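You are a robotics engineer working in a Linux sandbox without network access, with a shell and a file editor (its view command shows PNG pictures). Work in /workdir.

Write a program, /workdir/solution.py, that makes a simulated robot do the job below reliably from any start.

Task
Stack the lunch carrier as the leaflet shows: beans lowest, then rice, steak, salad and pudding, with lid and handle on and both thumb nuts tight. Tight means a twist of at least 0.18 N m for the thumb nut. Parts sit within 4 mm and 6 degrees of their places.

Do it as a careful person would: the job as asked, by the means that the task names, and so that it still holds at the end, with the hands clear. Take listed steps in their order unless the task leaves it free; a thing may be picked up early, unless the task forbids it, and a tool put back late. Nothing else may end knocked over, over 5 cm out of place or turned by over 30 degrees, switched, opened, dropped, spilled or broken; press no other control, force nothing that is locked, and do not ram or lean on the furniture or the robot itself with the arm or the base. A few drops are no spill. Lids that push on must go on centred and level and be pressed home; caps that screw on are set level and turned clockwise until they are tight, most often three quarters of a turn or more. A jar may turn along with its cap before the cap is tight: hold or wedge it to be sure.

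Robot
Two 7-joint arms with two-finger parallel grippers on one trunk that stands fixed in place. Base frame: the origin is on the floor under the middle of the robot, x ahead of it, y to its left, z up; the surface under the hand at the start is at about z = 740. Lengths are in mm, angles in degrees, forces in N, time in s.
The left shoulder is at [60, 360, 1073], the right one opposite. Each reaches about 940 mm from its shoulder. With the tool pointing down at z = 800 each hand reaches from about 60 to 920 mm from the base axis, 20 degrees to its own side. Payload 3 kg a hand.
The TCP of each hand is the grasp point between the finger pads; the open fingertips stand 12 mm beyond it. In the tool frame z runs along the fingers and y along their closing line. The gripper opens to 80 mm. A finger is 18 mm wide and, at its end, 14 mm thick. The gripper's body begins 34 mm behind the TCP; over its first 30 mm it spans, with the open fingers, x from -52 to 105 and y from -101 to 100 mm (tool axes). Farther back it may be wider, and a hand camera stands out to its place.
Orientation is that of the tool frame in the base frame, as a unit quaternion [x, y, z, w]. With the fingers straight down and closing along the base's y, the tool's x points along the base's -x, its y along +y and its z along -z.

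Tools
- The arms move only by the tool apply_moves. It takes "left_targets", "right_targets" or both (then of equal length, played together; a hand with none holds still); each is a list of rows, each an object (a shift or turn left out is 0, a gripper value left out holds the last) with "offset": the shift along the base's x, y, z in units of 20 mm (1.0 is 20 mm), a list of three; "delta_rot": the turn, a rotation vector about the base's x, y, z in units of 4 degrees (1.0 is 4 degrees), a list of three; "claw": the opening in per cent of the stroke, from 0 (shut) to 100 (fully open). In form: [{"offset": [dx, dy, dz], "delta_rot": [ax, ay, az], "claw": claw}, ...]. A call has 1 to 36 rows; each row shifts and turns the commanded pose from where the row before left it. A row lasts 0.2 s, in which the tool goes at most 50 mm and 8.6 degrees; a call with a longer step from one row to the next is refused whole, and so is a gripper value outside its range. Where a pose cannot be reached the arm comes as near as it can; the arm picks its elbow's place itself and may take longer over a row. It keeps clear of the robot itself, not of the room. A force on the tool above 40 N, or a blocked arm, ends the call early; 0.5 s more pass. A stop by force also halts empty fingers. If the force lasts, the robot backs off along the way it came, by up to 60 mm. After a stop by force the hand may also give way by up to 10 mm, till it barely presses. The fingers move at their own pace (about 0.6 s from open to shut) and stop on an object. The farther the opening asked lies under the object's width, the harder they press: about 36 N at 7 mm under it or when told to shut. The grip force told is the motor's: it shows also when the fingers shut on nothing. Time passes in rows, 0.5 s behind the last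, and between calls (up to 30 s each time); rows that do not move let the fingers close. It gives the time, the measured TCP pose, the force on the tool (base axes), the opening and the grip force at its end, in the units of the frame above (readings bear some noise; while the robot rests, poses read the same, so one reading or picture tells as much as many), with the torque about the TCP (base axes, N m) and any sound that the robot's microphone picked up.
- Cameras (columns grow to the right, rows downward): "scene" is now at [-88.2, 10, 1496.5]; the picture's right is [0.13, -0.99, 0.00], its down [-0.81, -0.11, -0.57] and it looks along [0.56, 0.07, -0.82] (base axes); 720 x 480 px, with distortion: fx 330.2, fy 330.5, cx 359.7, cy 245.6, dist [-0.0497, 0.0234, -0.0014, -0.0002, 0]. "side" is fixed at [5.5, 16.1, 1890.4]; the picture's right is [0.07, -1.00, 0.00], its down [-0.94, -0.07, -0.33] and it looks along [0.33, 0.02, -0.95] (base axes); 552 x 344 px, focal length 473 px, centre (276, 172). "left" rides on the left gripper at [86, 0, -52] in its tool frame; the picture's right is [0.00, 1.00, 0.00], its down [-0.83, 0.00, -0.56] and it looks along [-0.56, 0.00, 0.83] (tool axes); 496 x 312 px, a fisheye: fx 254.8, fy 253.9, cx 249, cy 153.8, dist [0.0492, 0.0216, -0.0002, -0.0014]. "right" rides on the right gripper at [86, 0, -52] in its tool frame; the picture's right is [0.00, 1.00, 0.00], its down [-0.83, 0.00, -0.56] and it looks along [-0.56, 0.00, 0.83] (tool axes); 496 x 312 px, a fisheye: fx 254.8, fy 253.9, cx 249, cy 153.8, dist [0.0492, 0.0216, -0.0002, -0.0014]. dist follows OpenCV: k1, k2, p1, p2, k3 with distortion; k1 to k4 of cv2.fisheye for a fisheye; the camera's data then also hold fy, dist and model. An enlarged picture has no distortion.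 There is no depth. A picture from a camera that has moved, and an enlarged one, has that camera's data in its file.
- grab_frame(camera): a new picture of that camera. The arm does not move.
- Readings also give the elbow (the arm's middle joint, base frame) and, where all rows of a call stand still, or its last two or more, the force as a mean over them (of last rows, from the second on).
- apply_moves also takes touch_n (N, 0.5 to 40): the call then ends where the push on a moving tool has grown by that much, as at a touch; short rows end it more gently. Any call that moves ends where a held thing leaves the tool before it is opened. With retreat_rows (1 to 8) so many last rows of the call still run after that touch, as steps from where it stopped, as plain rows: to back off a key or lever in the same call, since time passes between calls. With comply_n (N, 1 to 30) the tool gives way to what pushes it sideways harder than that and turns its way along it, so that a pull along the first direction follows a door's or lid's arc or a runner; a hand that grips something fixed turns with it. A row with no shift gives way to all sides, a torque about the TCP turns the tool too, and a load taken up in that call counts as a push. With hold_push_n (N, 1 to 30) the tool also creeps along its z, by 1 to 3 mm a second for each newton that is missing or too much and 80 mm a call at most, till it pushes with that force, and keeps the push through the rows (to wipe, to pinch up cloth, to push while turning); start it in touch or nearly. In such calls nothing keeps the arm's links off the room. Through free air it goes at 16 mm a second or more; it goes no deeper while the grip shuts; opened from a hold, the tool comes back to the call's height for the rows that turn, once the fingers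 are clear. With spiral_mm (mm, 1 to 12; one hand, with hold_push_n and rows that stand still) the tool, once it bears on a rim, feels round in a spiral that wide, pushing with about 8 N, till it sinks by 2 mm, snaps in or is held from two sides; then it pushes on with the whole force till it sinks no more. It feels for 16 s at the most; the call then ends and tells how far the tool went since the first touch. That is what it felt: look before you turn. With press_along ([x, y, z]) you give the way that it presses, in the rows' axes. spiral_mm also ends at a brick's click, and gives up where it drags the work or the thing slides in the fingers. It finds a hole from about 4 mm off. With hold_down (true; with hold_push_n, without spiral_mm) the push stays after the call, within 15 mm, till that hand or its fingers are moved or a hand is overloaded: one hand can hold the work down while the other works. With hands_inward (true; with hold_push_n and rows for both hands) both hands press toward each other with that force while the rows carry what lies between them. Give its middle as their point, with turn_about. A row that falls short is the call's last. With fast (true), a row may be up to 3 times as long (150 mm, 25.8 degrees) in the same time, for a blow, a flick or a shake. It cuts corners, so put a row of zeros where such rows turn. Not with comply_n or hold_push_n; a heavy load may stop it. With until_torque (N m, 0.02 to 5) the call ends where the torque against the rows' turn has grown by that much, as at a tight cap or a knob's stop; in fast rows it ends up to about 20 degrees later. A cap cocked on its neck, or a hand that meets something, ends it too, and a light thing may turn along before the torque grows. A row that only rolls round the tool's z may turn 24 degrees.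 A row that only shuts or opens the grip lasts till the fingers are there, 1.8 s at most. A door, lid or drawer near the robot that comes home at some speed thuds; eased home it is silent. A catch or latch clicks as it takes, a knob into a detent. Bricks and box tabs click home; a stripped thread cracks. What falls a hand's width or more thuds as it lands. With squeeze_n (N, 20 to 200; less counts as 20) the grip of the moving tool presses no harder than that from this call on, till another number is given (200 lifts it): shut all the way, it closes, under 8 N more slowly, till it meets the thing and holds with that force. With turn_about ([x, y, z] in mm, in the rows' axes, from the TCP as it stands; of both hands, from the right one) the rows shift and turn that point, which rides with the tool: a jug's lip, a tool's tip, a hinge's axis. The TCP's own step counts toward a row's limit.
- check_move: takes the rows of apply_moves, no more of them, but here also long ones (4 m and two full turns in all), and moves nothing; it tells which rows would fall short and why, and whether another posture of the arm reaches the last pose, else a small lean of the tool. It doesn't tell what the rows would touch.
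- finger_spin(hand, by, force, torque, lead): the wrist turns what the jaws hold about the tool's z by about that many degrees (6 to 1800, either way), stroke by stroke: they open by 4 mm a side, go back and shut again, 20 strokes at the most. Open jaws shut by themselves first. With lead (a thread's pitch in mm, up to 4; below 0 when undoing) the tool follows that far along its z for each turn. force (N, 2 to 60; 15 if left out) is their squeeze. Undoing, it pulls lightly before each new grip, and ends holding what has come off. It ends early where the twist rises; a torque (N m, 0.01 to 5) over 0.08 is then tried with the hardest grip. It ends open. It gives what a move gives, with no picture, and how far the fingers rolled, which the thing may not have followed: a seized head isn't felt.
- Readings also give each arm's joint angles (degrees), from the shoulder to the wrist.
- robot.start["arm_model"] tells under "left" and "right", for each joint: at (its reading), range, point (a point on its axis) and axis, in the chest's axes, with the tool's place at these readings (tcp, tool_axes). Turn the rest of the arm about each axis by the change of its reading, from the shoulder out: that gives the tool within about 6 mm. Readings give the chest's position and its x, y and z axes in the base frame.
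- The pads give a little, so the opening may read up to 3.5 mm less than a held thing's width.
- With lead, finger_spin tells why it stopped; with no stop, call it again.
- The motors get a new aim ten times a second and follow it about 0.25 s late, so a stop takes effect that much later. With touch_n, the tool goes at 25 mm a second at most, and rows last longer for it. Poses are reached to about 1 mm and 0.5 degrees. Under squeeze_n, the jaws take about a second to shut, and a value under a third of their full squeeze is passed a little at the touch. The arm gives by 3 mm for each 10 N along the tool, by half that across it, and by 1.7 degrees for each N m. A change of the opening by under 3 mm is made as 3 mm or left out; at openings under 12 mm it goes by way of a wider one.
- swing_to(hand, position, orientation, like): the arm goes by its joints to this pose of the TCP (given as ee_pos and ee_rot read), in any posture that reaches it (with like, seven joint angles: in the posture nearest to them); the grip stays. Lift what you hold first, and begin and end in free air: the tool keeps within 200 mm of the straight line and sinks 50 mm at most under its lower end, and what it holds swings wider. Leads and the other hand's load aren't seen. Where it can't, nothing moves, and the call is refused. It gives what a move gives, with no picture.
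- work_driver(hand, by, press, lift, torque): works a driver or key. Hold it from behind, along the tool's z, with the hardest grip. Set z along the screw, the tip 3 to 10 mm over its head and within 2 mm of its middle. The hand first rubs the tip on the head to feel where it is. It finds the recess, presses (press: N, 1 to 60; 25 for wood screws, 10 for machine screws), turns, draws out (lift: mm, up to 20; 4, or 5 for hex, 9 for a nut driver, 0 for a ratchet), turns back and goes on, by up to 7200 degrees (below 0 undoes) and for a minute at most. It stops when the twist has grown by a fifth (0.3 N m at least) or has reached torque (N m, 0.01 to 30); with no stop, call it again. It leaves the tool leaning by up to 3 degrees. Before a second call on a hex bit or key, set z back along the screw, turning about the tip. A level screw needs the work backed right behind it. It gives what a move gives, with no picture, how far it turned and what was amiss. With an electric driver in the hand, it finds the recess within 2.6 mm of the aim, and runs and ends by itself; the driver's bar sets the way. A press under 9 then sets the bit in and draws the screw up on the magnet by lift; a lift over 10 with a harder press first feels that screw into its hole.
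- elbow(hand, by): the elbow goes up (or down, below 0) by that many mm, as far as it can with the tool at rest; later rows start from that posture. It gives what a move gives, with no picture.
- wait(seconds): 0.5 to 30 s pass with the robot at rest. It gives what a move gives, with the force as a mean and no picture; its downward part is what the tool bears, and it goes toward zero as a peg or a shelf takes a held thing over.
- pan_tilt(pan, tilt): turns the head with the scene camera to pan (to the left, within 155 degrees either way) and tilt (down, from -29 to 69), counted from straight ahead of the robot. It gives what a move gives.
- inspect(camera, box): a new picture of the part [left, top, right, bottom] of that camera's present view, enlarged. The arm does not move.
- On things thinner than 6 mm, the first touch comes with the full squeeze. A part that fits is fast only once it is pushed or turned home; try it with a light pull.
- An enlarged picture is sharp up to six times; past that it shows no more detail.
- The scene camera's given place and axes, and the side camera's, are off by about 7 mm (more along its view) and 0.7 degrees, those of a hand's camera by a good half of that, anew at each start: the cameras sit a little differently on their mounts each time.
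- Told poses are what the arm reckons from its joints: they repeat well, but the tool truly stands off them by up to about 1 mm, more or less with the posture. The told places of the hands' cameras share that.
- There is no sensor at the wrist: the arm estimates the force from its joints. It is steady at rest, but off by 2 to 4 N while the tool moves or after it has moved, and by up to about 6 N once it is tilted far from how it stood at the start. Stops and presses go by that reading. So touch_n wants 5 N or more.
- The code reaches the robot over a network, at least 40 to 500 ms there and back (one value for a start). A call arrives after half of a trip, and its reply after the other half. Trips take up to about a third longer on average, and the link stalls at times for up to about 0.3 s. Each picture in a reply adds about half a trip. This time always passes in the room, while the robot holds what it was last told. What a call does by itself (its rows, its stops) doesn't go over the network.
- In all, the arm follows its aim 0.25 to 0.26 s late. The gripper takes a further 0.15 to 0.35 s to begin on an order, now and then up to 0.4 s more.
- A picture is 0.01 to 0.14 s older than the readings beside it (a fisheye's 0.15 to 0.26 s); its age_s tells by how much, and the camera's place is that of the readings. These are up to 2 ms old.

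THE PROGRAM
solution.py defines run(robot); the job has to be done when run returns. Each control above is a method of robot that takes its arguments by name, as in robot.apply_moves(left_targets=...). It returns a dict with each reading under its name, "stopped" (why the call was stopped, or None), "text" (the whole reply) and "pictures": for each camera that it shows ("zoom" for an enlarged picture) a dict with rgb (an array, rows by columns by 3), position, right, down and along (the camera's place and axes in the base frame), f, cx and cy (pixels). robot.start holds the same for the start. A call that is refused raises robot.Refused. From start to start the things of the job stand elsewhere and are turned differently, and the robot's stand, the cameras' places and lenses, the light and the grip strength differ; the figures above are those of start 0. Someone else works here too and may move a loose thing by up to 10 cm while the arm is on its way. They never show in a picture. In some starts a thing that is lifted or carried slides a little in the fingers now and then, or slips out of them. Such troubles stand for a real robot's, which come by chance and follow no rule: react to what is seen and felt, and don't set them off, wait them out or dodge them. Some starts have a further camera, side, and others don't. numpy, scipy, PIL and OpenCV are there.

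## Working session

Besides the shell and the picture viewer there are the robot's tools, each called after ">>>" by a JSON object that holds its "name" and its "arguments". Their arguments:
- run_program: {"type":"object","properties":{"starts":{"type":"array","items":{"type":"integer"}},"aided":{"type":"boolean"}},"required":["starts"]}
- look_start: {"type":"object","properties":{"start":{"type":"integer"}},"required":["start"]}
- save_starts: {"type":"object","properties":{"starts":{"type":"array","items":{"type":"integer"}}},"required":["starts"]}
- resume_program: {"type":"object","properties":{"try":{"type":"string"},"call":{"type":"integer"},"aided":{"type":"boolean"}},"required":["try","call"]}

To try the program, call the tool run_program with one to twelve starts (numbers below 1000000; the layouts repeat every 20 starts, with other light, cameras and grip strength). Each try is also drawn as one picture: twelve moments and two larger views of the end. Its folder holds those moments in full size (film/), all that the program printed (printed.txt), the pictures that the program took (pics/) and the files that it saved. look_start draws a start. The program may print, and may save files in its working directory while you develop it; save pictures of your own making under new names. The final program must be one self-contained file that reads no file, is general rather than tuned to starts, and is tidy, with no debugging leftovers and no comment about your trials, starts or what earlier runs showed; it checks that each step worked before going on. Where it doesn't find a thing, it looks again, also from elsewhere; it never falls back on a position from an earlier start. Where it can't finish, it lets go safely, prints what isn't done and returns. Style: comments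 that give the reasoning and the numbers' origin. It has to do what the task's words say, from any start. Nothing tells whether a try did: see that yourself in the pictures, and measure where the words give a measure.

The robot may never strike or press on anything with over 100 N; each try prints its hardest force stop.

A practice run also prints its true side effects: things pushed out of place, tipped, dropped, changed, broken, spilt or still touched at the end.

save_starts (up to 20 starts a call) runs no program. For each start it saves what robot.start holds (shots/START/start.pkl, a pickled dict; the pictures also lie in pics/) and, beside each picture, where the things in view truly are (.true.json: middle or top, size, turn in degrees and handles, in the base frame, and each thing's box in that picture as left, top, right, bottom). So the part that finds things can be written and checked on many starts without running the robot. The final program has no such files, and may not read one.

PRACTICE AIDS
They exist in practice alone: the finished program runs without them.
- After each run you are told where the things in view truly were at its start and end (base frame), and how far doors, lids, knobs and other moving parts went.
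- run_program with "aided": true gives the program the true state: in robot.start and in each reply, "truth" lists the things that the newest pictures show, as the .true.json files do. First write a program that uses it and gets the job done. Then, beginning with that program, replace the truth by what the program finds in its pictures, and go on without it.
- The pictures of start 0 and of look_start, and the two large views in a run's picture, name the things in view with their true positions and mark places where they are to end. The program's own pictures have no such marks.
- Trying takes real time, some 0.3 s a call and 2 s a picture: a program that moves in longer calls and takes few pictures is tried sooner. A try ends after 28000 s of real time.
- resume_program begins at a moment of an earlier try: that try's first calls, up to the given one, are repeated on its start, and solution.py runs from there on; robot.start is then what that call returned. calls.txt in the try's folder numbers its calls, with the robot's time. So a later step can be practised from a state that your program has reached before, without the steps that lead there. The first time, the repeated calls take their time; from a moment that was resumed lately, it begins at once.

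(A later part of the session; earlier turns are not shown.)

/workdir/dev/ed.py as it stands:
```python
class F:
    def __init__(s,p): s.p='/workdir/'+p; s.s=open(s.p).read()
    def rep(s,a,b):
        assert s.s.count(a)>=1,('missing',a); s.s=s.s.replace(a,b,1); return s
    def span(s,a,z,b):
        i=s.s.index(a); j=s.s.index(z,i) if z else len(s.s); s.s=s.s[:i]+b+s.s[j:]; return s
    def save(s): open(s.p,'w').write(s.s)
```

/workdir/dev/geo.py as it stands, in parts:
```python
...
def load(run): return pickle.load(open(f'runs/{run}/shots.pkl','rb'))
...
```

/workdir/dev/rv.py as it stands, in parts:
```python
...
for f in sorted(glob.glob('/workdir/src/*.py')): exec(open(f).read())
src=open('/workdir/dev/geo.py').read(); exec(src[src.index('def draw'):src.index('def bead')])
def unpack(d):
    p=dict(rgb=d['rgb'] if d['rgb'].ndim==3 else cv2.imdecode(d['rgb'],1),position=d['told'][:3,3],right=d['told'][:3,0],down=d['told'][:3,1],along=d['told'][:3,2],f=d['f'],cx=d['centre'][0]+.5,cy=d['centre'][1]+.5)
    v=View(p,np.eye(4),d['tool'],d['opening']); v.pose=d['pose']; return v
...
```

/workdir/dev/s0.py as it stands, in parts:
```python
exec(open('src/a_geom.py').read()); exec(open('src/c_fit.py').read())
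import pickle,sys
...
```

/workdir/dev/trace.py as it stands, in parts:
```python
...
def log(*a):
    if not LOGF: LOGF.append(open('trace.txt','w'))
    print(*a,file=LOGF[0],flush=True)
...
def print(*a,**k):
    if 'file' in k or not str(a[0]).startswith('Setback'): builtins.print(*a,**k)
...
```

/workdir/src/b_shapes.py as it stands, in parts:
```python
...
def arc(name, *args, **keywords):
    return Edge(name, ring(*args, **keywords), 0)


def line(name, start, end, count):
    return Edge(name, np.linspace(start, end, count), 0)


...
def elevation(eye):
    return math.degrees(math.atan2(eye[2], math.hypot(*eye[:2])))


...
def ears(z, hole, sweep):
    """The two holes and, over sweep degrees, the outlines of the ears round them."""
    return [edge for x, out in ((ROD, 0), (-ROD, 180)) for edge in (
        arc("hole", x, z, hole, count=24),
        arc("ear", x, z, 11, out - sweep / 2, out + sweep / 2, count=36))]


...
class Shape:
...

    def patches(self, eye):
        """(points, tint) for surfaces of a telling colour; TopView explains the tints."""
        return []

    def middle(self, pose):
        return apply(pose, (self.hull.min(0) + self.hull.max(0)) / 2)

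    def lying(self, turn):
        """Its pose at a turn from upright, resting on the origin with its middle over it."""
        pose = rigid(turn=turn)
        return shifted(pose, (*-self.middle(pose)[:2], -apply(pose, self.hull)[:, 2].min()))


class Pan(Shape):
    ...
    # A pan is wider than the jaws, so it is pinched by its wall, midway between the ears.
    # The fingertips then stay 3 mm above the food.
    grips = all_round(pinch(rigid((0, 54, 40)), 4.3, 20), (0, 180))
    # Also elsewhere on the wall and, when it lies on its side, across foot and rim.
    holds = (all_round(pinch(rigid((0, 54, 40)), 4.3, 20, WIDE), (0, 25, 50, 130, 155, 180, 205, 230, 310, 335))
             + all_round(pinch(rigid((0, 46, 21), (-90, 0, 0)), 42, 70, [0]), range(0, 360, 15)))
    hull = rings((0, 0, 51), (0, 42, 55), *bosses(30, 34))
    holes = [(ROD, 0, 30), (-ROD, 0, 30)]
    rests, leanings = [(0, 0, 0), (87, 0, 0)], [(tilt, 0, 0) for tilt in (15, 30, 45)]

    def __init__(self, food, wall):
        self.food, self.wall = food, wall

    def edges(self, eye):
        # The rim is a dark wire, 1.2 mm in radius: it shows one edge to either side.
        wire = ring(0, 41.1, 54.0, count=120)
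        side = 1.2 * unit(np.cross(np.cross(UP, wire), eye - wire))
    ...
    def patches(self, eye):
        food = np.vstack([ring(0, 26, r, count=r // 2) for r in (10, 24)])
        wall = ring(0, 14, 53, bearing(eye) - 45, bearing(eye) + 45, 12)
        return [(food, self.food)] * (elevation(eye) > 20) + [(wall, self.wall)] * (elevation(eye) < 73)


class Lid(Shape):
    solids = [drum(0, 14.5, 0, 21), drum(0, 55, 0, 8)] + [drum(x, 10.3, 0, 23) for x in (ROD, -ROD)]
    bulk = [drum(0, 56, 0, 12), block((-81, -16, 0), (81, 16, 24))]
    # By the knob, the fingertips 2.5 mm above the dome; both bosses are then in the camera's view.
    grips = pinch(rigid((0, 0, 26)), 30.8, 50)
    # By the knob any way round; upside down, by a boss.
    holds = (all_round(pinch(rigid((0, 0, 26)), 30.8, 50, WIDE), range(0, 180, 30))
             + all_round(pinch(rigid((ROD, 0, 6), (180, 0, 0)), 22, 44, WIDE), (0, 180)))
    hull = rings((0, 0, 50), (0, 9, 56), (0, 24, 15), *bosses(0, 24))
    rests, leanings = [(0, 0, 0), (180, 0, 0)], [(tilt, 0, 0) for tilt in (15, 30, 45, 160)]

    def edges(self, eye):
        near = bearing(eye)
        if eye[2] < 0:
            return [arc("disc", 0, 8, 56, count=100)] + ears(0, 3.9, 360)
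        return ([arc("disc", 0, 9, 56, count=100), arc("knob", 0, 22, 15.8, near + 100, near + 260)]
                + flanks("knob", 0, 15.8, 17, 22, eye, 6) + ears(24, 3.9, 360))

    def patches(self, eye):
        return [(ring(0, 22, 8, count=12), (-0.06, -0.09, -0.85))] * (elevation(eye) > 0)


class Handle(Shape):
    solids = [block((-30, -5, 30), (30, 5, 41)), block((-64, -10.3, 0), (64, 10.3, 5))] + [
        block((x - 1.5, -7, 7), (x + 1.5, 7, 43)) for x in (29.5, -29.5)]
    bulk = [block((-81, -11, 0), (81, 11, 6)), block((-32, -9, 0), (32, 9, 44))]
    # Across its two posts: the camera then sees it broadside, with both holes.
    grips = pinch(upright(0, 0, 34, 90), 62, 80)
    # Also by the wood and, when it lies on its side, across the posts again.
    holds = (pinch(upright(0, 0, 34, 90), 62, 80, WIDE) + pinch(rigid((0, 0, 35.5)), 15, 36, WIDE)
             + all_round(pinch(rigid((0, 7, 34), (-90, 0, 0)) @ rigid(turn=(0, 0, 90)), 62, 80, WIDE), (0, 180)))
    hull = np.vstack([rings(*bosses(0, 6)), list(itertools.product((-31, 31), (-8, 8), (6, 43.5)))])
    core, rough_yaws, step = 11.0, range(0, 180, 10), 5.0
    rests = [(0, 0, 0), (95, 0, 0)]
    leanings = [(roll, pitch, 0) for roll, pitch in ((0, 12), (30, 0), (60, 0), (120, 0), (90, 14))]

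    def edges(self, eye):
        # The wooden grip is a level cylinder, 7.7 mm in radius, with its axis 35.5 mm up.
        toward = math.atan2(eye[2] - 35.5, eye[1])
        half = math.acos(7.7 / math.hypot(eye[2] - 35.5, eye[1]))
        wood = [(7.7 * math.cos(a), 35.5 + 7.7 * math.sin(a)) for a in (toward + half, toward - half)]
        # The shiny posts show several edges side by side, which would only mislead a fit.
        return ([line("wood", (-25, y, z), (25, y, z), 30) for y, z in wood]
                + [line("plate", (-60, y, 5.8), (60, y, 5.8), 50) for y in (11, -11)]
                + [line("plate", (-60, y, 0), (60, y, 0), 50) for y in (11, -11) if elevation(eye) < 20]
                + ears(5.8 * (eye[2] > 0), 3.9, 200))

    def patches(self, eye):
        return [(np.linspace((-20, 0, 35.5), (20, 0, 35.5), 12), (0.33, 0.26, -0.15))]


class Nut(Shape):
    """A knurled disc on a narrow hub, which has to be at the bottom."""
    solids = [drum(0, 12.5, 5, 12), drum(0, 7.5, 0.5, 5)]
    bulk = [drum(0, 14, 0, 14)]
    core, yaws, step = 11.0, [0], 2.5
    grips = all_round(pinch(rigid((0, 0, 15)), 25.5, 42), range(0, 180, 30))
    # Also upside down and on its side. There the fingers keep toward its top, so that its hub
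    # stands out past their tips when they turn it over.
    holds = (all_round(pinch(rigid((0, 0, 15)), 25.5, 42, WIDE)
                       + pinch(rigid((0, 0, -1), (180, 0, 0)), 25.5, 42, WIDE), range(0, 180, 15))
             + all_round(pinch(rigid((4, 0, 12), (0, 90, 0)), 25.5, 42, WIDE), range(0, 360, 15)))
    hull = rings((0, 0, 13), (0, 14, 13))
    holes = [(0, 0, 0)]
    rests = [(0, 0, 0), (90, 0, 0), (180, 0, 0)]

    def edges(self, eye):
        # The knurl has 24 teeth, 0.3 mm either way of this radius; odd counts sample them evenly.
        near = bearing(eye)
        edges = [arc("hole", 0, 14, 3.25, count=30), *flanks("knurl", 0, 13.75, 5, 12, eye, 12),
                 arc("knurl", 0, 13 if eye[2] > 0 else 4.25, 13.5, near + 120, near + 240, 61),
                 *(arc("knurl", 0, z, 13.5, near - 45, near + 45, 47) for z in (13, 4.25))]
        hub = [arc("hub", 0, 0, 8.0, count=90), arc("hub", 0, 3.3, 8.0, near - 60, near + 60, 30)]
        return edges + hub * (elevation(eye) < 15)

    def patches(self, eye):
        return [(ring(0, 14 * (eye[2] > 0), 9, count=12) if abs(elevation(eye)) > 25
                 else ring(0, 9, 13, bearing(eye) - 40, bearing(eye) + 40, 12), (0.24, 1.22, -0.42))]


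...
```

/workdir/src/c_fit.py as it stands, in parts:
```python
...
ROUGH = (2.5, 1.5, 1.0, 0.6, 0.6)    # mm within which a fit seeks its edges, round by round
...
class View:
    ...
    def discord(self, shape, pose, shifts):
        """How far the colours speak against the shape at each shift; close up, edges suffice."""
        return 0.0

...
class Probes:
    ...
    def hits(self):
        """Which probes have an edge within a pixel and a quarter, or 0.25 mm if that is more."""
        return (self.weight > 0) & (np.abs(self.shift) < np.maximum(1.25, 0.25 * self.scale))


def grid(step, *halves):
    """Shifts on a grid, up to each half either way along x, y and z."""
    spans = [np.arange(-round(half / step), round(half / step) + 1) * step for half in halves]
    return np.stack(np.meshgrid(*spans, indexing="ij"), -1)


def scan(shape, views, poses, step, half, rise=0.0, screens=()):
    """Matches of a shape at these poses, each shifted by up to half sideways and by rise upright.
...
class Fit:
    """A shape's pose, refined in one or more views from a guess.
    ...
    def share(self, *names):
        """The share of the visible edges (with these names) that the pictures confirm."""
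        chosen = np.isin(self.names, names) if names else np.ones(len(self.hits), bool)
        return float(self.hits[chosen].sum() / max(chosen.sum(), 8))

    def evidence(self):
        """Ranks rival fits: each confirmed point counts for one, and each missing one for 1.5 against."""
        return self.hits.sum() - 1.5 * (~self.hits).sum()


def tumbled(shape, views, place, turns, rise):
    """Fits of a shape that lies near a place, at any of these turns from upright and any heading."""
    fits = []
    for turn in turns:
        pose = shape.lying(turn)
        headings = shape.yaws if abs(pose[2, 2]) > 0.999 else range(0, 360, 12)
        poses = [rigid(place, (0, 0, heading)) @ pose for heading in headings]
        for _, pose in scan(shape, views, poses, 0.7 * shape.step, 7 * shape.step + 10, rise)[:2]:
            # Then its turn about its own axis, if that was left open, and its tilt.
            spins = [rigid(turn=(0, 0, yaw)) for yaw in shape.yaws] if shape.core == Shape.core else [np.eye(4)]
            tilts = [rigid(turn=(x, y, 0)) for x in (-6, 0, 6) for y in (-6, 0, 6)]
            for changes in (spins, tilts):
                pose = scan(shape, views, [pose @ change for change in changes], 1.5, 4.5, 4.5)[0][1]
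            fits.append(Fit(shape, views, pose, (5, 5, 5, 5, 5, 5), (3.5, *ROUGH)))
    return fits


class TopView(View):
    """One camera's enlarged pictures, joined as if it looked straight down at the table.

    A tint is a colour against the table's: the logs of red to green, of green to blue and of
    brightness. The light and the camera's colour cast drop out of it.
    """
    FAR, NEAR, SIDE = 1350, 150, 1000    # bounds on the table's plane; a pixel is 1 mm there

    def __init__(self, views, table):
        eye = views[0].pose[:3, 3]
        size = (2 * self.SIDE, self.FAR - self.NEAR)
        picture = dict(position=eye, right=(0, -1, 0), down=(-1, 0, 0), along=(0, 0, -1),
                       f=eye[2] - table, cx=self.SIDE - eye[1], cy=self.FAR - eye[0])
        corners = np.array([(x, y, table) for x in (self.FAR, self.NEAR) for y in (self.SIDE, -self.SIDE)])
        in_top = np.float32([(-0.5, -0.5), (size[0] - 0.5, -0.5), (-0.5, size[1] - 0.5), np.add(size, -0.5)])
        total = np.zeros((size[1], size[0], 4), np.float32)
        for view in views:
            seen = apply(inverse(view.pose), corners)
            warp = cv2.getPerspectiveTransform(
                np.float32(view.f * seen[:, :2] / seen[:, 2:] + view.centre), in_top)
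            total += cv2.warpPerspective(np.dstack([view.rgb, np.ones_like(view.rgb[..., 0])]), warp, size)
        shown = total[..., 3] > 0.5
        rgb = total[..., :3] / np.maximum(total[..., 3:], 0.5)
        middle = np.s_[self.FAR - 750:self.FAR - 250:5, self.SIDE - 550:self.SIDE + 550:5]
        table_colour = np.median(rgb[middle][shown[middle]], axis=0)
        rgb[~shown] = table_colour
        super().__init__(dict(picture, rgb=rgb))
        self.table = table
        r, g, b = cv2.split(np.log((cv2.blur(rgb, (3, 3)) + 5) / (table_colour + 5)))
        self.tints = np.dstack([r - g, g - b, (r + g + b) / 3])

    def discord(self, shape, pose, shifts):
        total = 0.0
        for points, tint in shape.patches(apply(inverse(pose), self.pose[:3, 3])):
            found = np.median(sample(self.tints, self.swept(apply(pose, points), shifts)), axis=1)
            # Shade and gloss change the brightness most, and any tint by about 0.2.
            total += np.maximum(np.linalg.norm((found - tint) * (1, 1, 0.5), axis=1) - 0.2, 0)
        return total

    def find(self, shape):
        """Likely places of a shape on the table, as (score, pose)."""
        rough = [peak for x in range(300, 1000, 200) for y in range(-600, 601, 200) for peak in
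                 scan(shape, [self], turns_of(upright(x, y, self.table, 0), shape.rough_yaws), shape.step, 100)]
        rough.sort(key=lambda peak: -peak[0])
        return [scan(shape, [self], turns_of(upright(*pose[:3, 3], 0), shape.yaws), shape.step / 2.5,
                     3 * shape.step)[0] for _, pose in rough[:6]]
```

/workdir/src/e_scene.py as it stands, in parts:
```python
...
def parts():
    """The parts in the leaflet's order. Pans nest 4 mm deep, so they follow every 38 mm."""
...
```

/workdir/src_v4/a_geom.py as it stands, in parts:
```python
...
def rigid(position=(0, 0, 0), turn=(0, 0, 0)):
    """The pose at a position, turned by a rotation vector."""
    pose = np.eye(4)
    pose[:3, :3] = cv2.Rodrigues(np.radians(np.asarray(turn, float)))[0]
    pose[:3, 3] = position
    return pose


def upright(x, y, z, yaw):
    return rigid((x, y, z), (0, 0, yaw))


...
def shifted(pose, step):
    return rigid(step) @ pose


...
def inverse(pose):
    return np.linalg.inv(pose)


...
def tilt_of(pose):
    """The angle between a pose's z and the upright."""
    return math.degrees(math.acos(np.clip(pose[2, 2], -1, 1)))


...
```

View /workdir/pics/m.png

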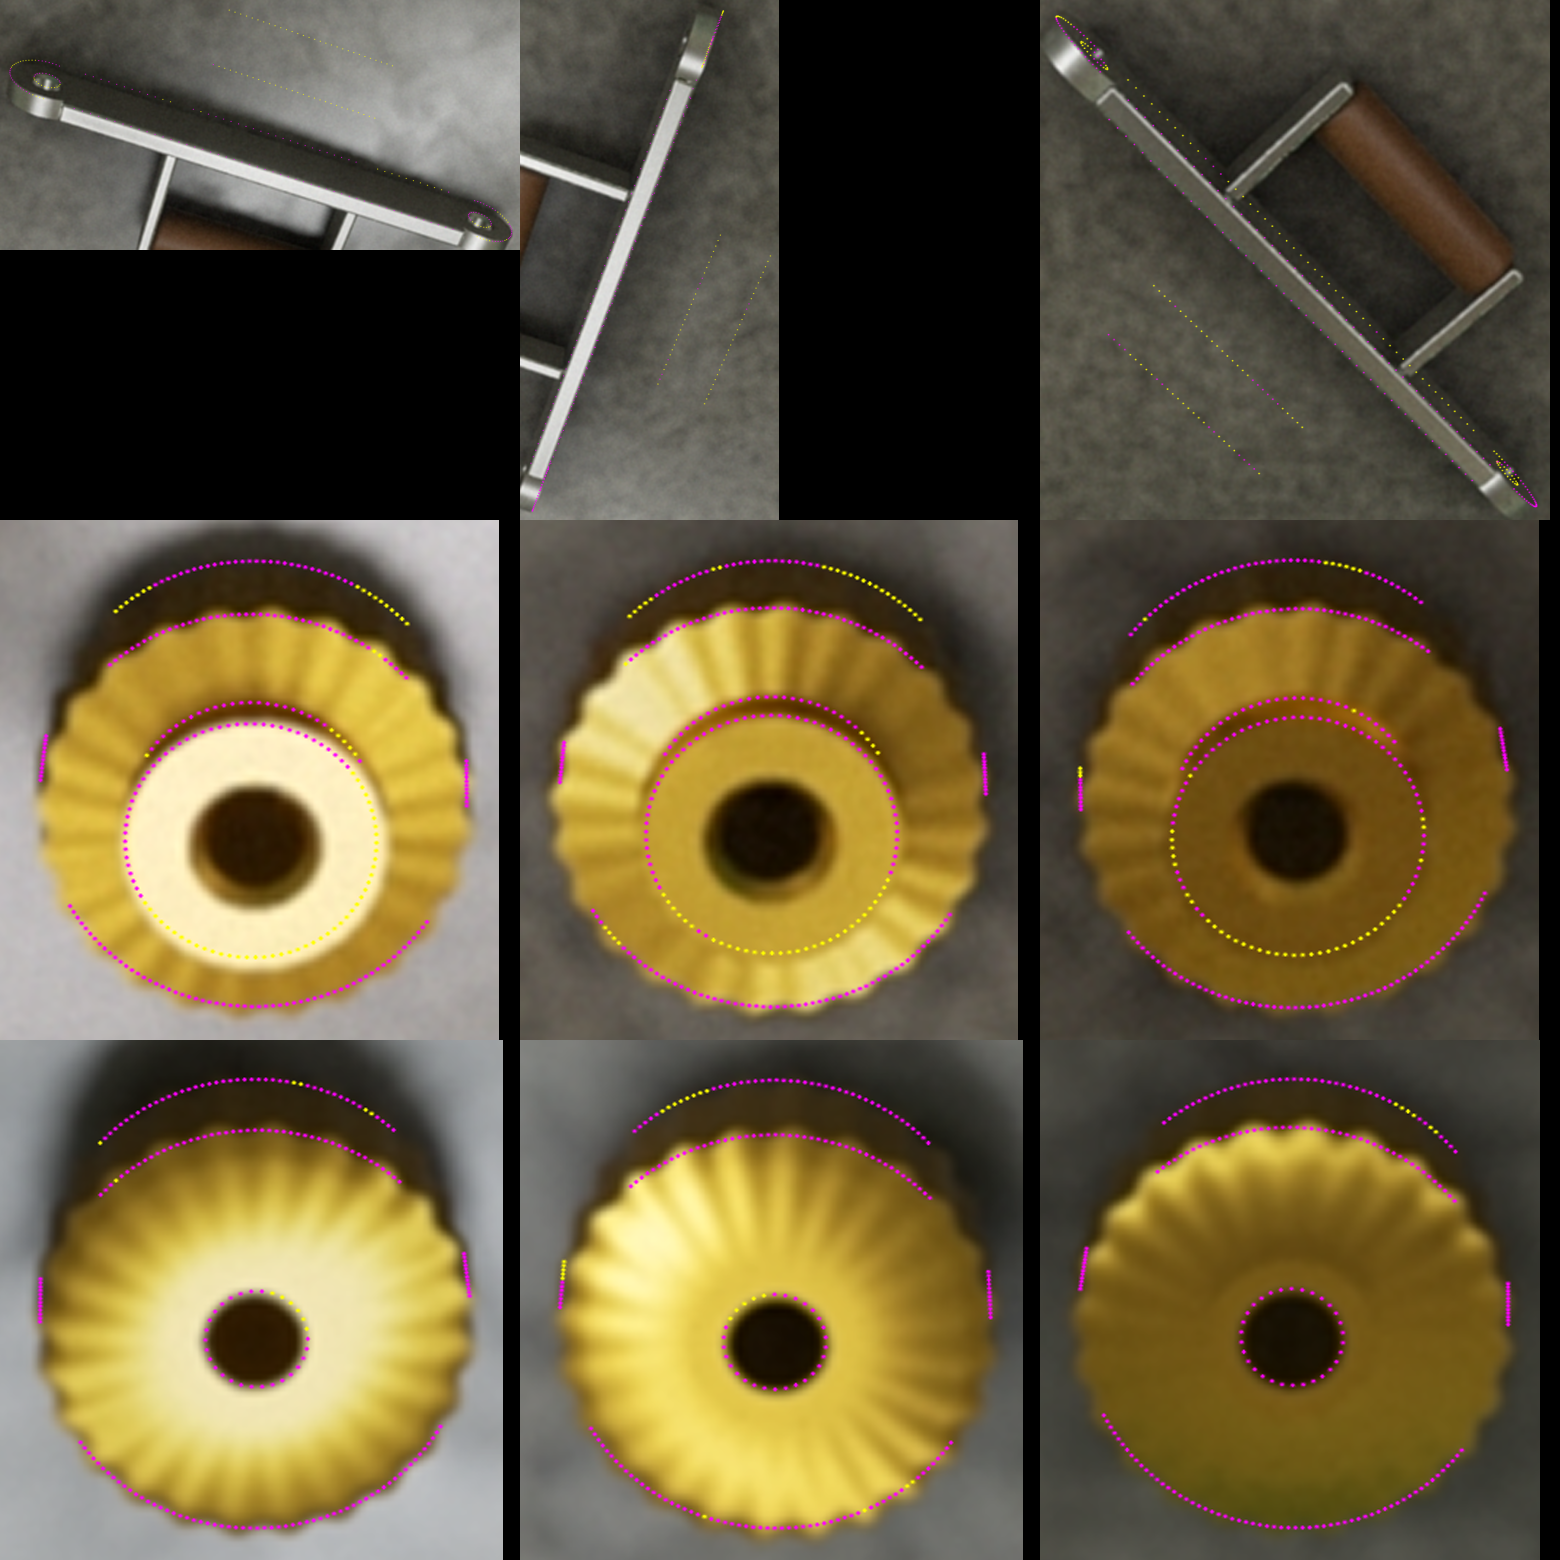

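```bash
cd /workdir && grep -h "not where it was\|has been moved" runs/*/trace.txt | head; cat > /tmp/e4.py <<'E'
import sys; sys.path.insert(0,'/workdir/dev')
from ed import F
f=F('src/b_shapes.py')
f.rep('''        hub = [arc("hub", 0, 0, 8.0, count=90), arc("hub", 0, 3.3, 8.0, near - 60, near + 60, 30)]
        return edges + hub * (elevation(eye) < 15)
''','''        if elevation(eye) < 15:
            edges += [arc("hub", 0, 0, 8.3, count=90), arc("hub", 0, 3.3, 8.3, near - 60, near + 60, 30),
                      arc("hole", 0, 0, 4.0, near - 90, near + 90, 20)]
        return edges
''')
f.rep('''    rests = [(0, 0, 0), (90, 0, 0), (180, 0, 0)]
''','''    rests, leanings = [(0, 0, 0), (90, 0, 0), (180, 0, 0)], [(tilt, 0, 0) for tilt in (20, 45, 135, 160)]
''')
f.rep('''[(tilt, 0, 0) for tilt in (15, 30, 45)]''','''[(tilt, 0, 0) for tilt in (6, 20, 34, 48)]''')
f.rep('''[(tilt, 0, 0) for tilt in (15, 30, 45, 160)]''','''[(tilt, 0, 0) for tilt in (6, 20, 34, 48, 165)]''')
f.rep('''((0, 12), (30, 0), (60, 0), (120, 0), (90, 14))''','''((0, 8), (25, 0), (50, 0), (75, 0), (115, 0), (90, 10))''')
f.span('''        # The shiny posts show''','''    def patches(self, eye):
        return [(np.linspace((-20''','''        edges = ([line("wood", (-25, y, z), (25, y, z), 30) for y, z in wood]
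                 + [line("plate", (-60, y, 5.8), (60, y, 5.8), 50) for y in (11, -11)]
                 + ears(5.8 * (eye[2] > 0), 3.9, 200))
        # From above the shiny posts show several edges side by side, which would mislead a fit.
        if elevation(eye) < 25:
            side = np.sign(eye[1])
            edges += [line("plate", (-60, 11 * side, 0), (60, 11 * side, 0), 50)] + [
                line("post", (x, 8 * side, 8), (x, 8 * side, 42), 20) for x in (-31, -28, 28, 31)]
        return edges

''').save()
f=F('src/c_fit.py')
f.span('''    def evidence(self):''','''class TopView(View):''','''    def evidence(self):
        """Ranks rival fits: a confirmed point counts for one, and a missing one for 1.5 against."""
        return self.hits.sum() - 1.5 * (~self.hits).sum()


def headings(pose, yaws):
    """The pose at each heading in which it looks different; yaws are those of a level one."""
    return [upright(0, 0, 0, yaw) @ pose for yaw in (yaws if abs(pose[2, 2]) > 0.999 else range(0, 360, 10))]


def tumbled(shape, top, views, place, turn):
    """Fits of a shape that lies at about this turn from upright, within 20 mm over or under a place."""
    level, fits = turn in shape.rests, []
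    poses = [shifted(pose, place) for pose in headings(shape.lying(turn), shape.yaws)]
    spins = [rigid(turn=(0, 0, yaw)) for yaw in shape.yaws if shape.core == Shape.core] or [np.eye(4)]
    nudges = [rigid(turn=t) for t in grid(4, *(0, 0, 4) if level else (4, 4, 4)).reshape(-1, 3)]
    for _, pose in scan(shape, [top] + views, poses, 0.7 * shape.step, 7 * shape.step + 10, 20)[:2]:
        pose = scan(shape, views, [pose @ spin for spin in spins], 1.5, 4.5, 4.5)[0][1]
        pivot = rigid(shape.middle(pose))
        pose = scan(shape, views, [pivot @ nudge @ inverse(pivot) @ pose for nudge in nudges], 1.5, 4.5, 4.5)[0][1]
        fit = Fit(shape, views, pose, (5, 5, 5, *[0.3 if level else 5] * 2, 5), (3.5, *ROUGH), pivot=pivot)
        # Views from different postures disagree by up to a millimetre, so each also counts alone.
        singles = [Fit(shape, [view], fit.pose, (1, 1, 1, 0.3, 0.3, 0.3), ROUGH[1:]) for view in views]
        fit.hits, fit.names = (np.concatenate([getattr(f, k) for f in [fit] + singles]) for k in ("hits", "names"))
        if top.discord(shape, fit.pose, np.zeros((1, 3))) < 0.5:
            fits.append(fit)
    return fits


''')
f.rep('''middle = np.s_[self.FAR - 750:self.FAR - 250:5, self.SIDE - 550:self.SIDE + 550:5]''','''middle = np.s_[self.FAR - 800:self.FAR - 240:5, self.SIDE - 620:self.SIDE + 620:5]''')
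f.span('''    def find(self, shape):''',None,'''    def find(self, shape, pose=np.eye(4), more=()):
        """Likely places of a shape that lies as at this pose, on the table or round more places.

        Returns them as (score, pose), best first.
        """
        def near(place, yaws, step, half):
            return scan(shape, [self], [shifted(p, place) for p in headings(pose, yaws)], step, half)

        tiles = np.array([(x, y, self.table) for x in range(300, 1000, 200) for y in range(-600, 601, 200)])
        tiles = tiles[[self.shown[self.FAR - x - 100:self.FAR - x + 100, self.SIDE - y - 100:self.SIDE - y + 100].any()
                       for x, y, _ in tiles.astype(int)]]
        rough = [(score, (*shape.middle(found)[:2], tile[2]) if pose[2, 3] else (*found[:2, 3], tile[2]))
                 for tile in [*tiles, *more] for score, found in near(tile, shape.rough_yaws, shape.step, 100)]
        fine = [near(place, shape.yaws, shape.step / 2.5, 3 * shape.step)[0] for _, place in sorted(rough)[-8:]]
        return sorted(fine, key=lambda peak: -peak[0])
''')
f.rep('''        self.table = table
        r, g, b''','''        self.table, self.shown = table, shown
        r, g, b''')
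f.save()
E
python3 /tmp/e4.py && cat > dev/d5.py <<'E'
from rv import *
import time
P={p.name:p for p in parts()}; rng=np.random.default_rng(0); ims=[]
for f in sorted(glob.glob('/workdir/runs/024_*/drop*.pkl')):
    d=pickle.load(open(f,'rb')); t=d['t']
    if t['centre'][2]<700 or (len(sys.argv)>1 and not any(a in d['name'] for a in sys.argv[1:])): continue
    V=[unpack(v) for v in d['views']]; sh=P[d['name']].shape; place=np.array([*t['centre'][:2],d['table']+15])+[*rng.uniform(-12,12,2),0]
    t0=time.time(); top=TopView(V[:1],d['table']); fits=[x for turn in sh.rests+sh.leanings for x in tumbled(sh,top,V,place,turn)]; best=sorted(fits,key=Fit.evidence)[::-1]
    print(f[18:-4],d['name'],t['centre'],t['tilt'],f'{time.time()-t0:.0f}s',' | '.join(f'{b.share():.2f} e{b.evidence():.0f} c{top.discord(sh,b.pose,np.zeros((1,3)))[0]:.2f} t{tilt_of(b.pose):.0f} d{np.linalg.norm(sh.middle(b.pose)-t["centre"]):.0f}' for b in best[:4]),flush=True)
E
cd dev; (python3 d5.py nut handle > /tmp/a.txt 2>&1 &  python3 d5.py pan lid > /tmp/b.txt 2>&1; wait); cat /tmp/a.txt /tmp/b.txt
```

```text
62 t124.6 setback the bean pan is not where it was  
57 t103.1 setback the bean pan is not where it was  
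390 t510.8 setback the handle is not where it was  
77 t151.9 setback the bean pan is not where it was  
551 t916.1 setback the second thumb nut is not where it was  
576 t965.5 setback the second thumb nut is not where it was  
600 t1011.2 setback the second thumb nut is not where it was  
58 t112.5 setback the bean pan is not where it was  
130 t200.3 setback the steak pan is not where it was  
604 t1198.0 setback the second thumb nut is not where it was  
Still running in the background as job /tmp/bash_jobs.1000/c1a7969f5697 (pid 5969).
```

```bash
cat /tmp/a.txt /tmp/b.txt
```

```text
start0/drop1 first thumb nut [432.0, -205.0, 747.0] 0 200s 0.83 e712 c0.37 t1 d3 | 0.83 e706 c0.36 t0 d3 | 0.82 e692 c0.35 t1 d3 | 0.59 e-38 c0.41 t180 d2
start0/drop2 handle [342.0, -316.0, 762.0] 0 124s 0.88 e1102 c0.00 t0 d2 | 0.88 e1070 c0.00 t0 d2 | 0.54 e-246 c0.35 t29 d8 | 0.34 e-1025 c0.35 t44 d4
start16/drop1 first thumb nut [360.0, 96.0, 747.0] 0 156s 0.95 e1109 c0.32 t1 d1 | 0.94 e1079 c0.32 t0 d1 | 0.93 e1046 c0.32 t1 d1 | 0.70 e469 c0.32 t180 d2
start0/drop3 rice pan [420.0, 136.0, 761.0] 0 108s 0.76 e838 c0.28 t0 d2 | 0.75 e788 c0.28 t0 d2 | 0.73 e722 c0.27 t1 d2 | 0.21 e-1850 c0.00 t39 d77
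start16/drop4 pudding pan [483.0, 265.0, 765.0] 4 107s 0.54 e-310 c0.48 t3 d2 | 0.29 e-1430 c0.00 t87 d41 | 0.28 e-1466 c0.00 t87 d58 | 0.28 e-1755 c0.37 t29 d15
start16/drop5 salad pan [255.0, 584.0, 761.0] 0 91s 0.79 e1010 c0.26 t0 d1 | 0.79 e1002 c0.31 t0 d1 | 0.79 e1002 c0.31 t0 d1 | 0.33 e-1455 c0.00 t27 d10
start16/drop6 rice pan [504.0, 198.0, 793.0] 35 103s 0.95 e1868 c0.00 t35 d1 | 0.32 e-1478 c0.02 t45 d10 | 0.23 e-1507 c0.07 t40 d59 | 0.26 e-1818 c0.14 t27 d7
Traceback (most recent call last):
  File "/workdir/dev/d5.py", line 9, in <module>
    print(f[18:-4],d['name'],t['centre'],t['tilt'],f'{time.time()-t0:.0f}s',' | '.join(f'{b.share():.2f} e{b.evidence():.0f} c{top.discord(sh,b.pose,np.zeros((1,3)))[0]:.2f} t{tilt_of(b.pose):.0f} d{np.linalg.norm(sh.middle(b.pose)-t["centre"]):.0f}' for b in best[:4]),flush=True)
                                                                            ~~~~~~~~~~^^^^^^^^^^^^^^^^^^^^^^^^^^^^^^^^^^^^^^^^^^^^^^^^^^^^^^^^^^^^^^^^^^^^^^^^^^^^^^^^^^^^^^^^^^^^^^^^^^^^^^^^^^^^^^^^^^^^^^^^^^^^^^^^^^^^^^^^^^^^^^^^^^^^^^^^^^^^^^^^^^^^^^^^^^^^^^^^^^^^^^^
  File "/workdir/dev/d5.py", line 9, in <genexpr>
    print(f[18:-4],d['name'],t['centre'],t['tilt'],f'{time.time()-t0:.0f}s',' | '.join(f'{b.share():.2f} e{b.evidence():.0f} c{top.discord(sh,b.pose,np.zeros((1,3)))[0]:.2f} t{tilt_of(b.pose):.0f} d{np.linalg.norm(sh.middle(b.pose)-t["centre"]):.0f}' for b in best[:4]),flush=True)
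                                                                                                                               ~~~~~~~~~~~~~~~~~~~~~~~~~~~~~~~~~~~~~~^^^
TypeError: 'float' object is not subscriptable
```

```bash
cd /workdir && kill -- -$(cat /tmp/bash_jobs.1000/c1a7969f5697/pid); cat > /tmp/e5.py <<'E'
import sys; sys.path.insert(0,'/workdir/dev')
from ed import F
f=F('src/c_fit.py')
f.rep('def tumbled(shape, top, views,','def tumbled(shape, views,')
f.rep('scan(shape, [top] + views, poses, 0.7 * shape.step, 7 * shape.step + 10, 20)[:2]','scan(shape, views, poses, shape.step, 8 * shape.step, 20)[:2]')
f.rep('''        if top.discord(shape, fit.pose, np.zeros((1, 3))) < 0.5:
            fits.append(fit)
''','''        fits.append(fit)
''')
f.save()
E
python3 /tmp/e5.py && cat > dev/d5.py <<'E'
from rv import *
import time
cv2.setNumThreads(1)
P={p.name:p for p in parts()}; rng=np.random.default_rng(0); ims=[]
for f in sorted(glob.glob('/workdir/runs/024_*/drop*.pkl')):
    d=pickle.load(open(f,'rb')); t=d['t']
    if t['centre'][2]<700 or (len(sys.argv)>1 and not any(a in d['name'] for a in sys.argv[1:])): continue
    V=[unpack(v) for v in d['views']]; sh=P[d['name']].shape; place=np.array([*t['centre'][:2],d['table']+15])+[*rng.uniform(-12,12,2),0]
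    t0=time.time(); fits=[x for turn in sh.rests+sh.leanings for x in tumbled(sh,V,place,turn)]; best=sorted(fits,key=Fit.evidence)[::-1]; t1=time.time()
    c=''
    if 'pan' in d['name']:
        T=[TopView([v],d['table']) for v in V]; c=[round(float(sum(np.sum(x.discord(p.shape,best[0].pose,np.zeros((1,3)))) for x in T)),1) for p in list(P.values())[:5]]
    print(f[18:-4],d['name'],t['tilt'],f'{t1-t0:.0f}s',' | '.join(f'{b.share():.2f} e{b.evidence():.0f} t{tilt_of(b.pose):.0f} d{np.linalg.norm(sh.middle(b.pose)-t["centre"]):.0f}' for b in best[:4]),c,flush=True)
E
cd dev; export OMP_NUM_THREADS=1 OPENBLAS_NUM_THREADS=1; (python3 d5.py nut handle > /tmp/a.txt 2>&1 &  python3 d5.py pan lid > /tmp/b.txt 2>&1; wait); cat /tmp/a.txt /tmp/b.txt
```

```text
start0/drop1 first thumb nut 0 18s 0.83 e709 t0 d3 | 0.82 e686 t2 d3 | 0.59 e-54 t180 d2 | 0.48 e-361 t26 d4 
start0/drop2 handle 0 19s 0.88 e1102 t0 d2 | 0.88 e1070 t0 d2 | 0.58 e-79 t21 d6 | 0.45 e-596 t47 d13 
start16/drop1 first thumb nut 0 20s 0.95 e1102 t1 d1 | 0.94 e1079 t0 d1 | 0.70 e456 t180 d2 | 0.69 e436 t179 d2 
start16/drop2 second thumb nut 180 22s 0.85 e1214 t180 d1 | 0.84 e1136 t179 d1 | 0.74 e452 t0 d4 | 0.56 e-118 t10 d6 
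start16/drop3 handle 0 18s 0.96 e1385 t0 d1 | 0.96 e1378 t0 d1 | 0.59 e-54 t18 d6 | 0.37 e-799 t0 d63 
start19/drop1 first thumb nut 0 20s 0.96 e1134 t0 d1 | 0.95 e1102 t1 d2 | 0.68 e379 t180 d2 | 0.67 e334 t178 d2 
start19/drop3 handle 95 19s 0.80 e1150 t95 d2 | 0.65 e298 t96 d3 | 0.62 e118 t108 d8 | 0.61 e70 t81 d3 
start9/drop1 first thumb nut 0 23s 0.87 e854 t0 d2 | 0.85 e792 t3 d2 | 0.60 e-18 t180 d2 | 0.59 e-38 t180 d2 
start9/drop2 second thumb nut 0 22s 0.96 e1139 t0 d1 | 0.71 e536 t180 d3 | 0.70 e502 t179 d3 | 0.74 e434 t11 d2 
start0/drop3 rice pan 0 17s 0.76 e845 t0 d2 | 0.75 e802 t0 d2 | 0.73 e678 t1 d2 | 0.27 e-1805 t28 d13 [5.1, 0.8, 4.6, 3.8, 3.6]
start16/drop4 pudding pan 4 21s 0.81 e1160 t4 d1 | 0.58 e-90 t1 d1 | 0.54 e-302 t3 d2 | 0.21 e-1444 t11 d88 [4.5, 4.2, 3.2, 3.7, 0.6]
start16/drop5 salad pan 0 21s 0.79 e1010 t0 d1 | 0.79 e1002 t0 d1 | 0.78 e985 t0 d1 | 0.18 e-1493 t39 d75 [5.2, 3.7, 3.0, 1.2, 3.1]
start16/drop6 rice pan 35 19s 0.95 e1868 t35 d1 | 0.33 e-1362 t8 d68 | 0.29 e-1368 t35 d62 | 0.32 e-1460 t45 d10 [6.2, 0.2, 5.8, 4.5, 4.4]
start19/drop4 lid 18 22s 0.97 e1521 t18 d1 | 0.97 e1518 t18 d1 | 0.54 e-144 t180 d16 | 0.54 e-151 t158 d16 
start19/drop5 pudding pan 6 19s 0.86 e1402 t6 d1 | 0.31 e-817 t37 d91 | 0.25 e-932 t24 d106 | 0.41 e-1048 t0 d4 [4.3, 4.5, 3.0, 3.6, 0.1]
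start19/drop7 rice pan 31 17s 0.90 e1640 t31 d1 | 0.43 e-938 t41 d9 | 0.27 e-1618 t87 d44 | 0.14 e-1658 t20 d89 [6.2, 0.3, 5.7, 4.3, 4.3]
start9/drop4 pudding pan 29 21s 0.91 e1665 t29 d1 | 0.91 e1660 t29 d1 | 0.24 e-1366 t44 d80 | 0.23 e-1406 t21 d79 [4.8, 4.7, 3.4, 3.5, 0.0]
start9/drop5 salad pan 0 18s 0.82 e1180 t0 d1 | 0.82 e1178 t0 d1 | 0.82 e1165 t0 d1 | 0.24 e-1488 t87 d55 [5.8, 3.1, 3.7, 1.1, 3.4]
start9/drop6 rice pan 0 17s 0.86 e1385 t0 d1 | 0.86 e1385 t0 d1 | 0.86 e1378 t0 d1 | 0.30 e-1602 t35 d8 [5.0, 0.7, 4.6, 3.7, 3.5]
```

```bash
cd /workdir && cat > dev/d7.py <<'E'
from rv import *
import time
cv2.setNumThreads(1)
P={p.name:p for p in parts()}
def top_of(d):
    k=d['top']; t=TopView.__new__(TopView); t.__dict__.update(k); rgb=cv2.imdecode(k['rgb'],1).astype(np.float32); t.rgb=rgb; t.tone=cv2.GaussianBlur(np.log(rgb+20),(0,0),.8); t.fields={}
    c=np.median(rgb[t.FAR-800:t.FAR-240:5,t.SIDE-620:t.SIDE+620:5].reshape(-1,3),axis=0)
    r,g,b=cv2.split(np.log((cv2.blur(rgb,(3,3))+5)/(c+5))); t.tints=np.dstack([r-g,g-b,(r+g+b)/3]); t.shown=np.ones(rgb.shape[:2],bool); return t
for f in sorted(glob.glob('/workdir/runs/024_*/drop*.pkl')):
    d=pickle.load(open(f,'rb')); t=d['t']
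    if t['centre'][2]<700 or (len(sys.argv)>1 and not any(a in d['name'] for a in sys.argv[1:])): continue
    sh=P[d['name']].shape; top=top_of(d); out=[]
    others=np.array([x['centre'] for x in d['truth'] if x['name']==t['name'] and x['centre']!=t['centre']]+[[0,0,0]])
    for rest in sh.rests[:2]:
        t0=time.time(); C=top.find(sh,sh.lying(rest))
        out.append(f'{time.time()-t0:.0f}s '+' '.join(f'{s:.2f}/{np.linalg.norm((sh.middle(p)-t["centre"])[:2]):.0f}' for s,p in [c for c in C if np.linalg.norm(others-sh.middle(c[1]),axis=1).min()>20][:4]))
    print(f[18:-4],d['name'],t['tilt'],' | '.join(out),flush=True)
E
cd dev; export OMP_NUM_THREADS=1 OPENBLAS_NUM_THREADS=1; (python3 d7.py nut lid > /tmp/a.txt 2>&1 &  python3 d7.py pan handle > /tmp/b.txt 2>&1; wait); cat /tmp/a.txt /tmp/b.txt
```

```text
start0/drop1 first thumb nut 0 4s 0.87/4 0.26/414 0.06/658 0.04/434 | 55s 0.62/3 0.48/368 0.45/443 0.41/440
start16/drop1 first thumb nut 0 3s 0.88/5 0.88/5 0.35/218 0.29/211 | 53s 0.59/7 0.59/6 0.53/200 0.53/200
start16/drop2 second thumb nut 180 4s 0.90/6 0.35/462 0.33/458 0.06/740 | 51s 0.54/454 0.54/454 0.47/10 0.46/509
start19/drop1 first thumb nut 0 5s 0.89/6 0.34/512 0.28/526 0.28/525 | 50s 0.62/8 0.53/497 0.45/6 0.44/565
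start19/drop4 lid 18 2s 0.44/12 0.18/664 0.18/344 0.16/663 | 1s 0.60/476 0.58/630 0.56/361 0.56/361
start9/drop1 first thumb nut 0 6s 0.87/9 0.60/5 0.26/472 0.24/437 | 49s 0.62/8 0.53/5 0.46/502 0.42/421
start9/drop2 second thumb nut 0 2s 0.75/24 0.25/709 0.22/658 0.22/689 | 50s 0.47/19 0.46/736 0.43/656 0.40/724
start0/drop2 handle 0 10s 0.75/6 0.31/428 0.29/528 0.29/450 | 17s 0.38/712 0.38/18 0.31/731 0.28/588
start0/drop3 rice pan 0 3s 0.66/6 0.64/5 0.39/16 -0.10/188 | 17s 0.09/85 0.08/89 0.03/81 -0.01/512
start16/drop3 handle 0 8s 0.83/5 0.44/657 0.44/687 0.43/611 | 17s 0.38/17 0.32/789 0.29/689 0.27/712
start16/drop4 pudding pan 4 3s 0.74/6 0.45/14 0.25/144 0.06/241 | 16s 0.62/10 0.58/98 0.57/94 0.56/482
start16/drop5 salad pan 0 3s -0.22/389 -0.38/270 -0.42/1346 -0.42/1348 | 13s 0.22/738 0.22/730 0.22/733 0.18/760
start16/drop6 rice pan 35 2s 0.32/27 -0.26/257 -0.32/252 -0.33/250 | 15s 0.38/42 0.17/59 -0.01/429 -0.02/291
start19/drop3 handle 95 9s 0.46/762 0.45/730 0.45/639 0.44/806 | 18s 0.57/5 0.32/798 0.29/675 0.28/832
start19/drop5 pudding pan 6 2s 0.57/2 0.26/134 0.26/134 -0.02/939 | 13s 0.54/309 0.52/329 0.50/497 0.50/519
start19/drop7 rice pan 31 2s 0.34/12 0.00/272 -0.20/173 -0.31/455 | 14s 0.02/478 0.01/478 0.01/64 -0.01/65
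start9/drop4 pudding pan 29 2s 0.02/223 0.01/57 -0.01/96 -0.03/923 | 15s 0.63/418 0.50/392 0.50/416 0.49/330
start9/drop5 salad pan 0 3s 0.80/9 0.79/10 0.15/14 -0.47/1275 | 14s 0.15/630 0.10/41 0.08/543 0.08/110
start9/drop6 rice pan 0 2s 0.86/10 -0.00/508 -0.00/509 -0.34/297 | 14s 0.08/546 0.08/112 0.07/87 0.07/112
```

```bash
cd /workdir && cat dev/tw2.py | head -30; for s in 8 23 24; do echo == $s; grep -E "^[0-9]+ t[0-9.]+ (twist|along|idle|nut )" runs/023_start$s/trace.txt | tail -32 | awk '{ if($3=="twist"){for(i=1;i<=NF;i++){if($i=="w")w=$(i+1); if($i=="yaw")y=$(i+1); if($i=="twist"&&i>3)t=$(i+1)}; printf "%s[%s w%s y%s] ",$4,t,w,y} else if($3=="along"){s=$0; sub(/.*\| /,"",s); printf "{%s}\n", s} else if($3=="idle") printf "\nIDLE\n"}'; echo; done | cut -c1-260
```

```text
import sys,re
o=''; on=False
for l in open(f'/workdir/runs/{sys.argv[1]}/trace.txt'):
    w=l.split()
    if len(w)<3: continue
    if w[2]=='idle': on=True; o+='\nIDLE '+w[3]
    if not on: continue
    if w[2]=='twist': o+=' %d'%(round(100*float(w[w.index('twist',3)+1])))
    elif w[2] in('nut','along'):
        m=re.search(r'frame (\S+) tilt.*nuts (\[.*?\])',l)
        if m: o+=('\n' if w[2]=='nut' else '')+'<%s %s>'%(m.group(1)[:-2],','.join(str(int(a)) for a,b in eval(m.group(2))))
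print(o)
== 8
{frame -94.0 tilt 0 handle 0 nuts [(174.0, 965.0), (-66.0, 964.0)] score 0.53 turn 0.0}
r[0.19 w26.4 y-103] {frame -94.0 tilt 0 handle 0 nuts [(164.0, 965.0), (-66.0, 964.0)] score 0.5 turn 0.0}
r[0.08 w26.4 y-113] r[0.05 w26.4 y-123] r[0.12 w26.4 y-133] {frame -94.0 tilt 0 handle 0 nuts [(134.0, 965.0), (-66.0, 964.0)] score 0.41 turn 0.0}
r[0.17 w26.4 y-143] {frame -94.0 tilt 0 handle 0 nuts [(124.0, 965.0), (-66.0, 964.0)] score 0.38 turn 1.5}
r[0.12 w26.4 y-153] {frame -94.0 tilt 0 handle 0 nuts [(114.0, 965.0), (-66.0, 964.0)] score 0.45 turn 1.5}
r[-0.07 w25.1 y-43] r[0.12 w24.8 y-50] {frame -95.0 tilt 0 handle 0 nuts [(114.0, 965.0), (-65.0, 964.0)] score 0.42 turn 1.5}
r[0.35 w26.0 y-60] {frame -95.0 tilt 0 handle 0 nuts [(113.0, 965.0), (-65.0, 964.0)] score 0.51 turn 1.5}
r[0.22 w26.7 y-70] {frame -95.0 tilt 0 handle 0 nuts [(113.0, 965.0), (-65.0, 964.0)] score 0.52 turn 1.5}
r[-0.0 w26.4 y-80] r[-0.03 w25.1 y-91] r[0.13 w25.1 y-97] {frame -95.0 tilt 0 handle 0 nuts [(112.0, 965.0), (-66.0, 964.0)] score 0.54 turn 1.5}
r[0.42 w26.4 y-107] {frame -96.0 tilt 0 handle 0 nuts [(113.0, 965.0), (-65.0, 964.0)] score 0.47 turn 1.5}

IDLE
l[-0.29 w25.1 y134] l[0.19 w25.1 y131] {frame -96.0 tilt 0 handle 0 nuts [(113.0, 965.0), (-65.0, 964.0)] score 0.45 turn 0.0}
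l[0.48 w26.0 y121] {frame -96.0 tilt 0 handle 0 nuts [(113.0, 965.0), (-66.0, 964.0)] score 0.46 turn 1.5}

== 23
{frame 113.0 tilt 0 handle 0 nuts [(-162.0, 965.0), (-6.0, 964.0)] score 0.44 turn 0.0}
l[0.19 w24.8 y54] {frame 113.0 tilt 0 handle 0 nuts [(-172.0, 965.0), (-6.0, 964.0)] score 0.44 turn 0.0}
l[-0.02 w26.3 y164] l[0.05 w26.3 y154] l[0.06 w26.3 y144] l[0.15 w26.3 y134] {frame 113.0 tilt 0 handle 0 nuts [(148.0, 965.0), (-6.0, 964.0)] score 0.34 turn 0.0}
l[0.12 w26.3 y123] {frame 113.0 tilt 0 handle 0 nuts [(138.0, 965.0), (-6.0, 964.0)] score 0.31 turn 0.0}
l[0.08 w26.3 y114] l[0.04 w26.3 y103] l[0.12 w26.3 y94] {frame 113.0 tilt 0 handle 0 nuts [(108.0, 965.0), (-7.0, 964.0)] score 0.31 turn 0.0}
l[0.25 w26.6 y84] {frame 113.0 tilt 0 handle 0 nuts [(100.0, 965.0), (-7.0, 964.0)] score 0.46 turn 0.0}
l[0.1 w26.6 y74] {frame 113.0 tilt 0 handle 0 nuts [(100.0, 965.0), (-7.0, 964.0)] score 0.5 turn 0.0}
l[-0.1 w25.6 y63] l[0.48 w24.8 y54] {frame 112.0 tilt 0 handle 0 nuts [(101.0, 965.0), (-6.0, 964.0)] score 0.43 turn 1.5}

IDLE
l[0.27 w24.8 y162] {frame 112.0 tilt 0 handle 0 nuts [(101.0, 965.0), (-15.0, 964.0)] score 0.59 turn 0.0}
l[0.29 w24.8 y152] {frame 112.0 tilt 0 handle 0 nuts [(101.0, 965.0), (-25.0, 964.0)] score 0.58 turn 0.0}
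l[0.34 w24.8 y142] {frame 112.0 tilt 0 handle 0 nuts [(101.0, 965.0), (-35.0, 964.0)] score 0.66 turn 0.0}
l[0.44 w24.8 y132] {frame 112.0 tilt 0 handle 0 nuts [(101.0, 965.0), (-45.0, 964.0)] score 0.67 turn 1.5}

== 24
r[0.11 w26.2 y-136] {frame -97.0 tilt 0 handle 0 nuts [(-91.0, 965.0), (106.0, 964.0)] score 0.41 turn 0.0}
r[0.17 w26.2 y-146] {frame -97.0 tilt 0 handle 0 nuts [(-101.0, 965.0), (106.0, 964.0)] score 0.35 turn 0.0}
r[0.15 w26.2 y-156] {frame -97.0 tilt 0 handle 0 nuts [(-111.0, 965.0), (106.0, 964.0)] score 0.45 turn 1.5}
r[0.01 w25.1 y-46] r[0.15 w24.7 y-56] {frame -97.0 tilt 0 handle 0 nuts [(-117.0, 965.0), (106.0, 964.0)] score 0.39 turn 0.0}
r[0.07 w24.7 y-66] r[0.04 w24.7 y-76] r[0.21 w24.7 y-86] {frame -97.0 tilt 0 handle 0 nuts [(-147.0, 965.0), (106.0, 964.0)] score 0.34 turn -1.5}
r[0.28 w24.7 y-96] {frame -97.0 tilt 0 handle 0 nuts [(-157.0, 965.0), (106.0, 964.0)] score 0.49 turn 0.0}
r[-0.06 w24.7 y-99] r[0.2 w25.1 y-102] {frame -101.0 tilt 0 handle 0 nuts [(-156.0, 965.0), (107.0, 964.0)] score 0.48 turn 4.5}
r[-0.11 w25.1 y-50] r[0.12 w24.7 y-56] {frame -101.0 tilt 0 handle 0 nuts [(-156.0, 965.0), (107.0, 964.0)] score 0.39 turn 0.0}
r[0.43 w25.1 y-65] {frame -107.0 tilt 1 handle 0 nuts [(-157.0, 965.0), (106.0, 965.0)] score 0.46 turn 6.0}

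IDLE
l[0.01 w25.8 y122] l[0.16 w24.7 y112] {frame -107.0 tilt 0 handle 0 nuts [(-157.0, 965.0), (106.0, 964.0)] score 0.37 turn 1.5}
l[0.4 w24.7 y102] {frame -113.0 tilt 1 handle 1 nuts [(-157.0, 966.0), (104.0, 964.0)] score 0.42 turn 3.0}
```

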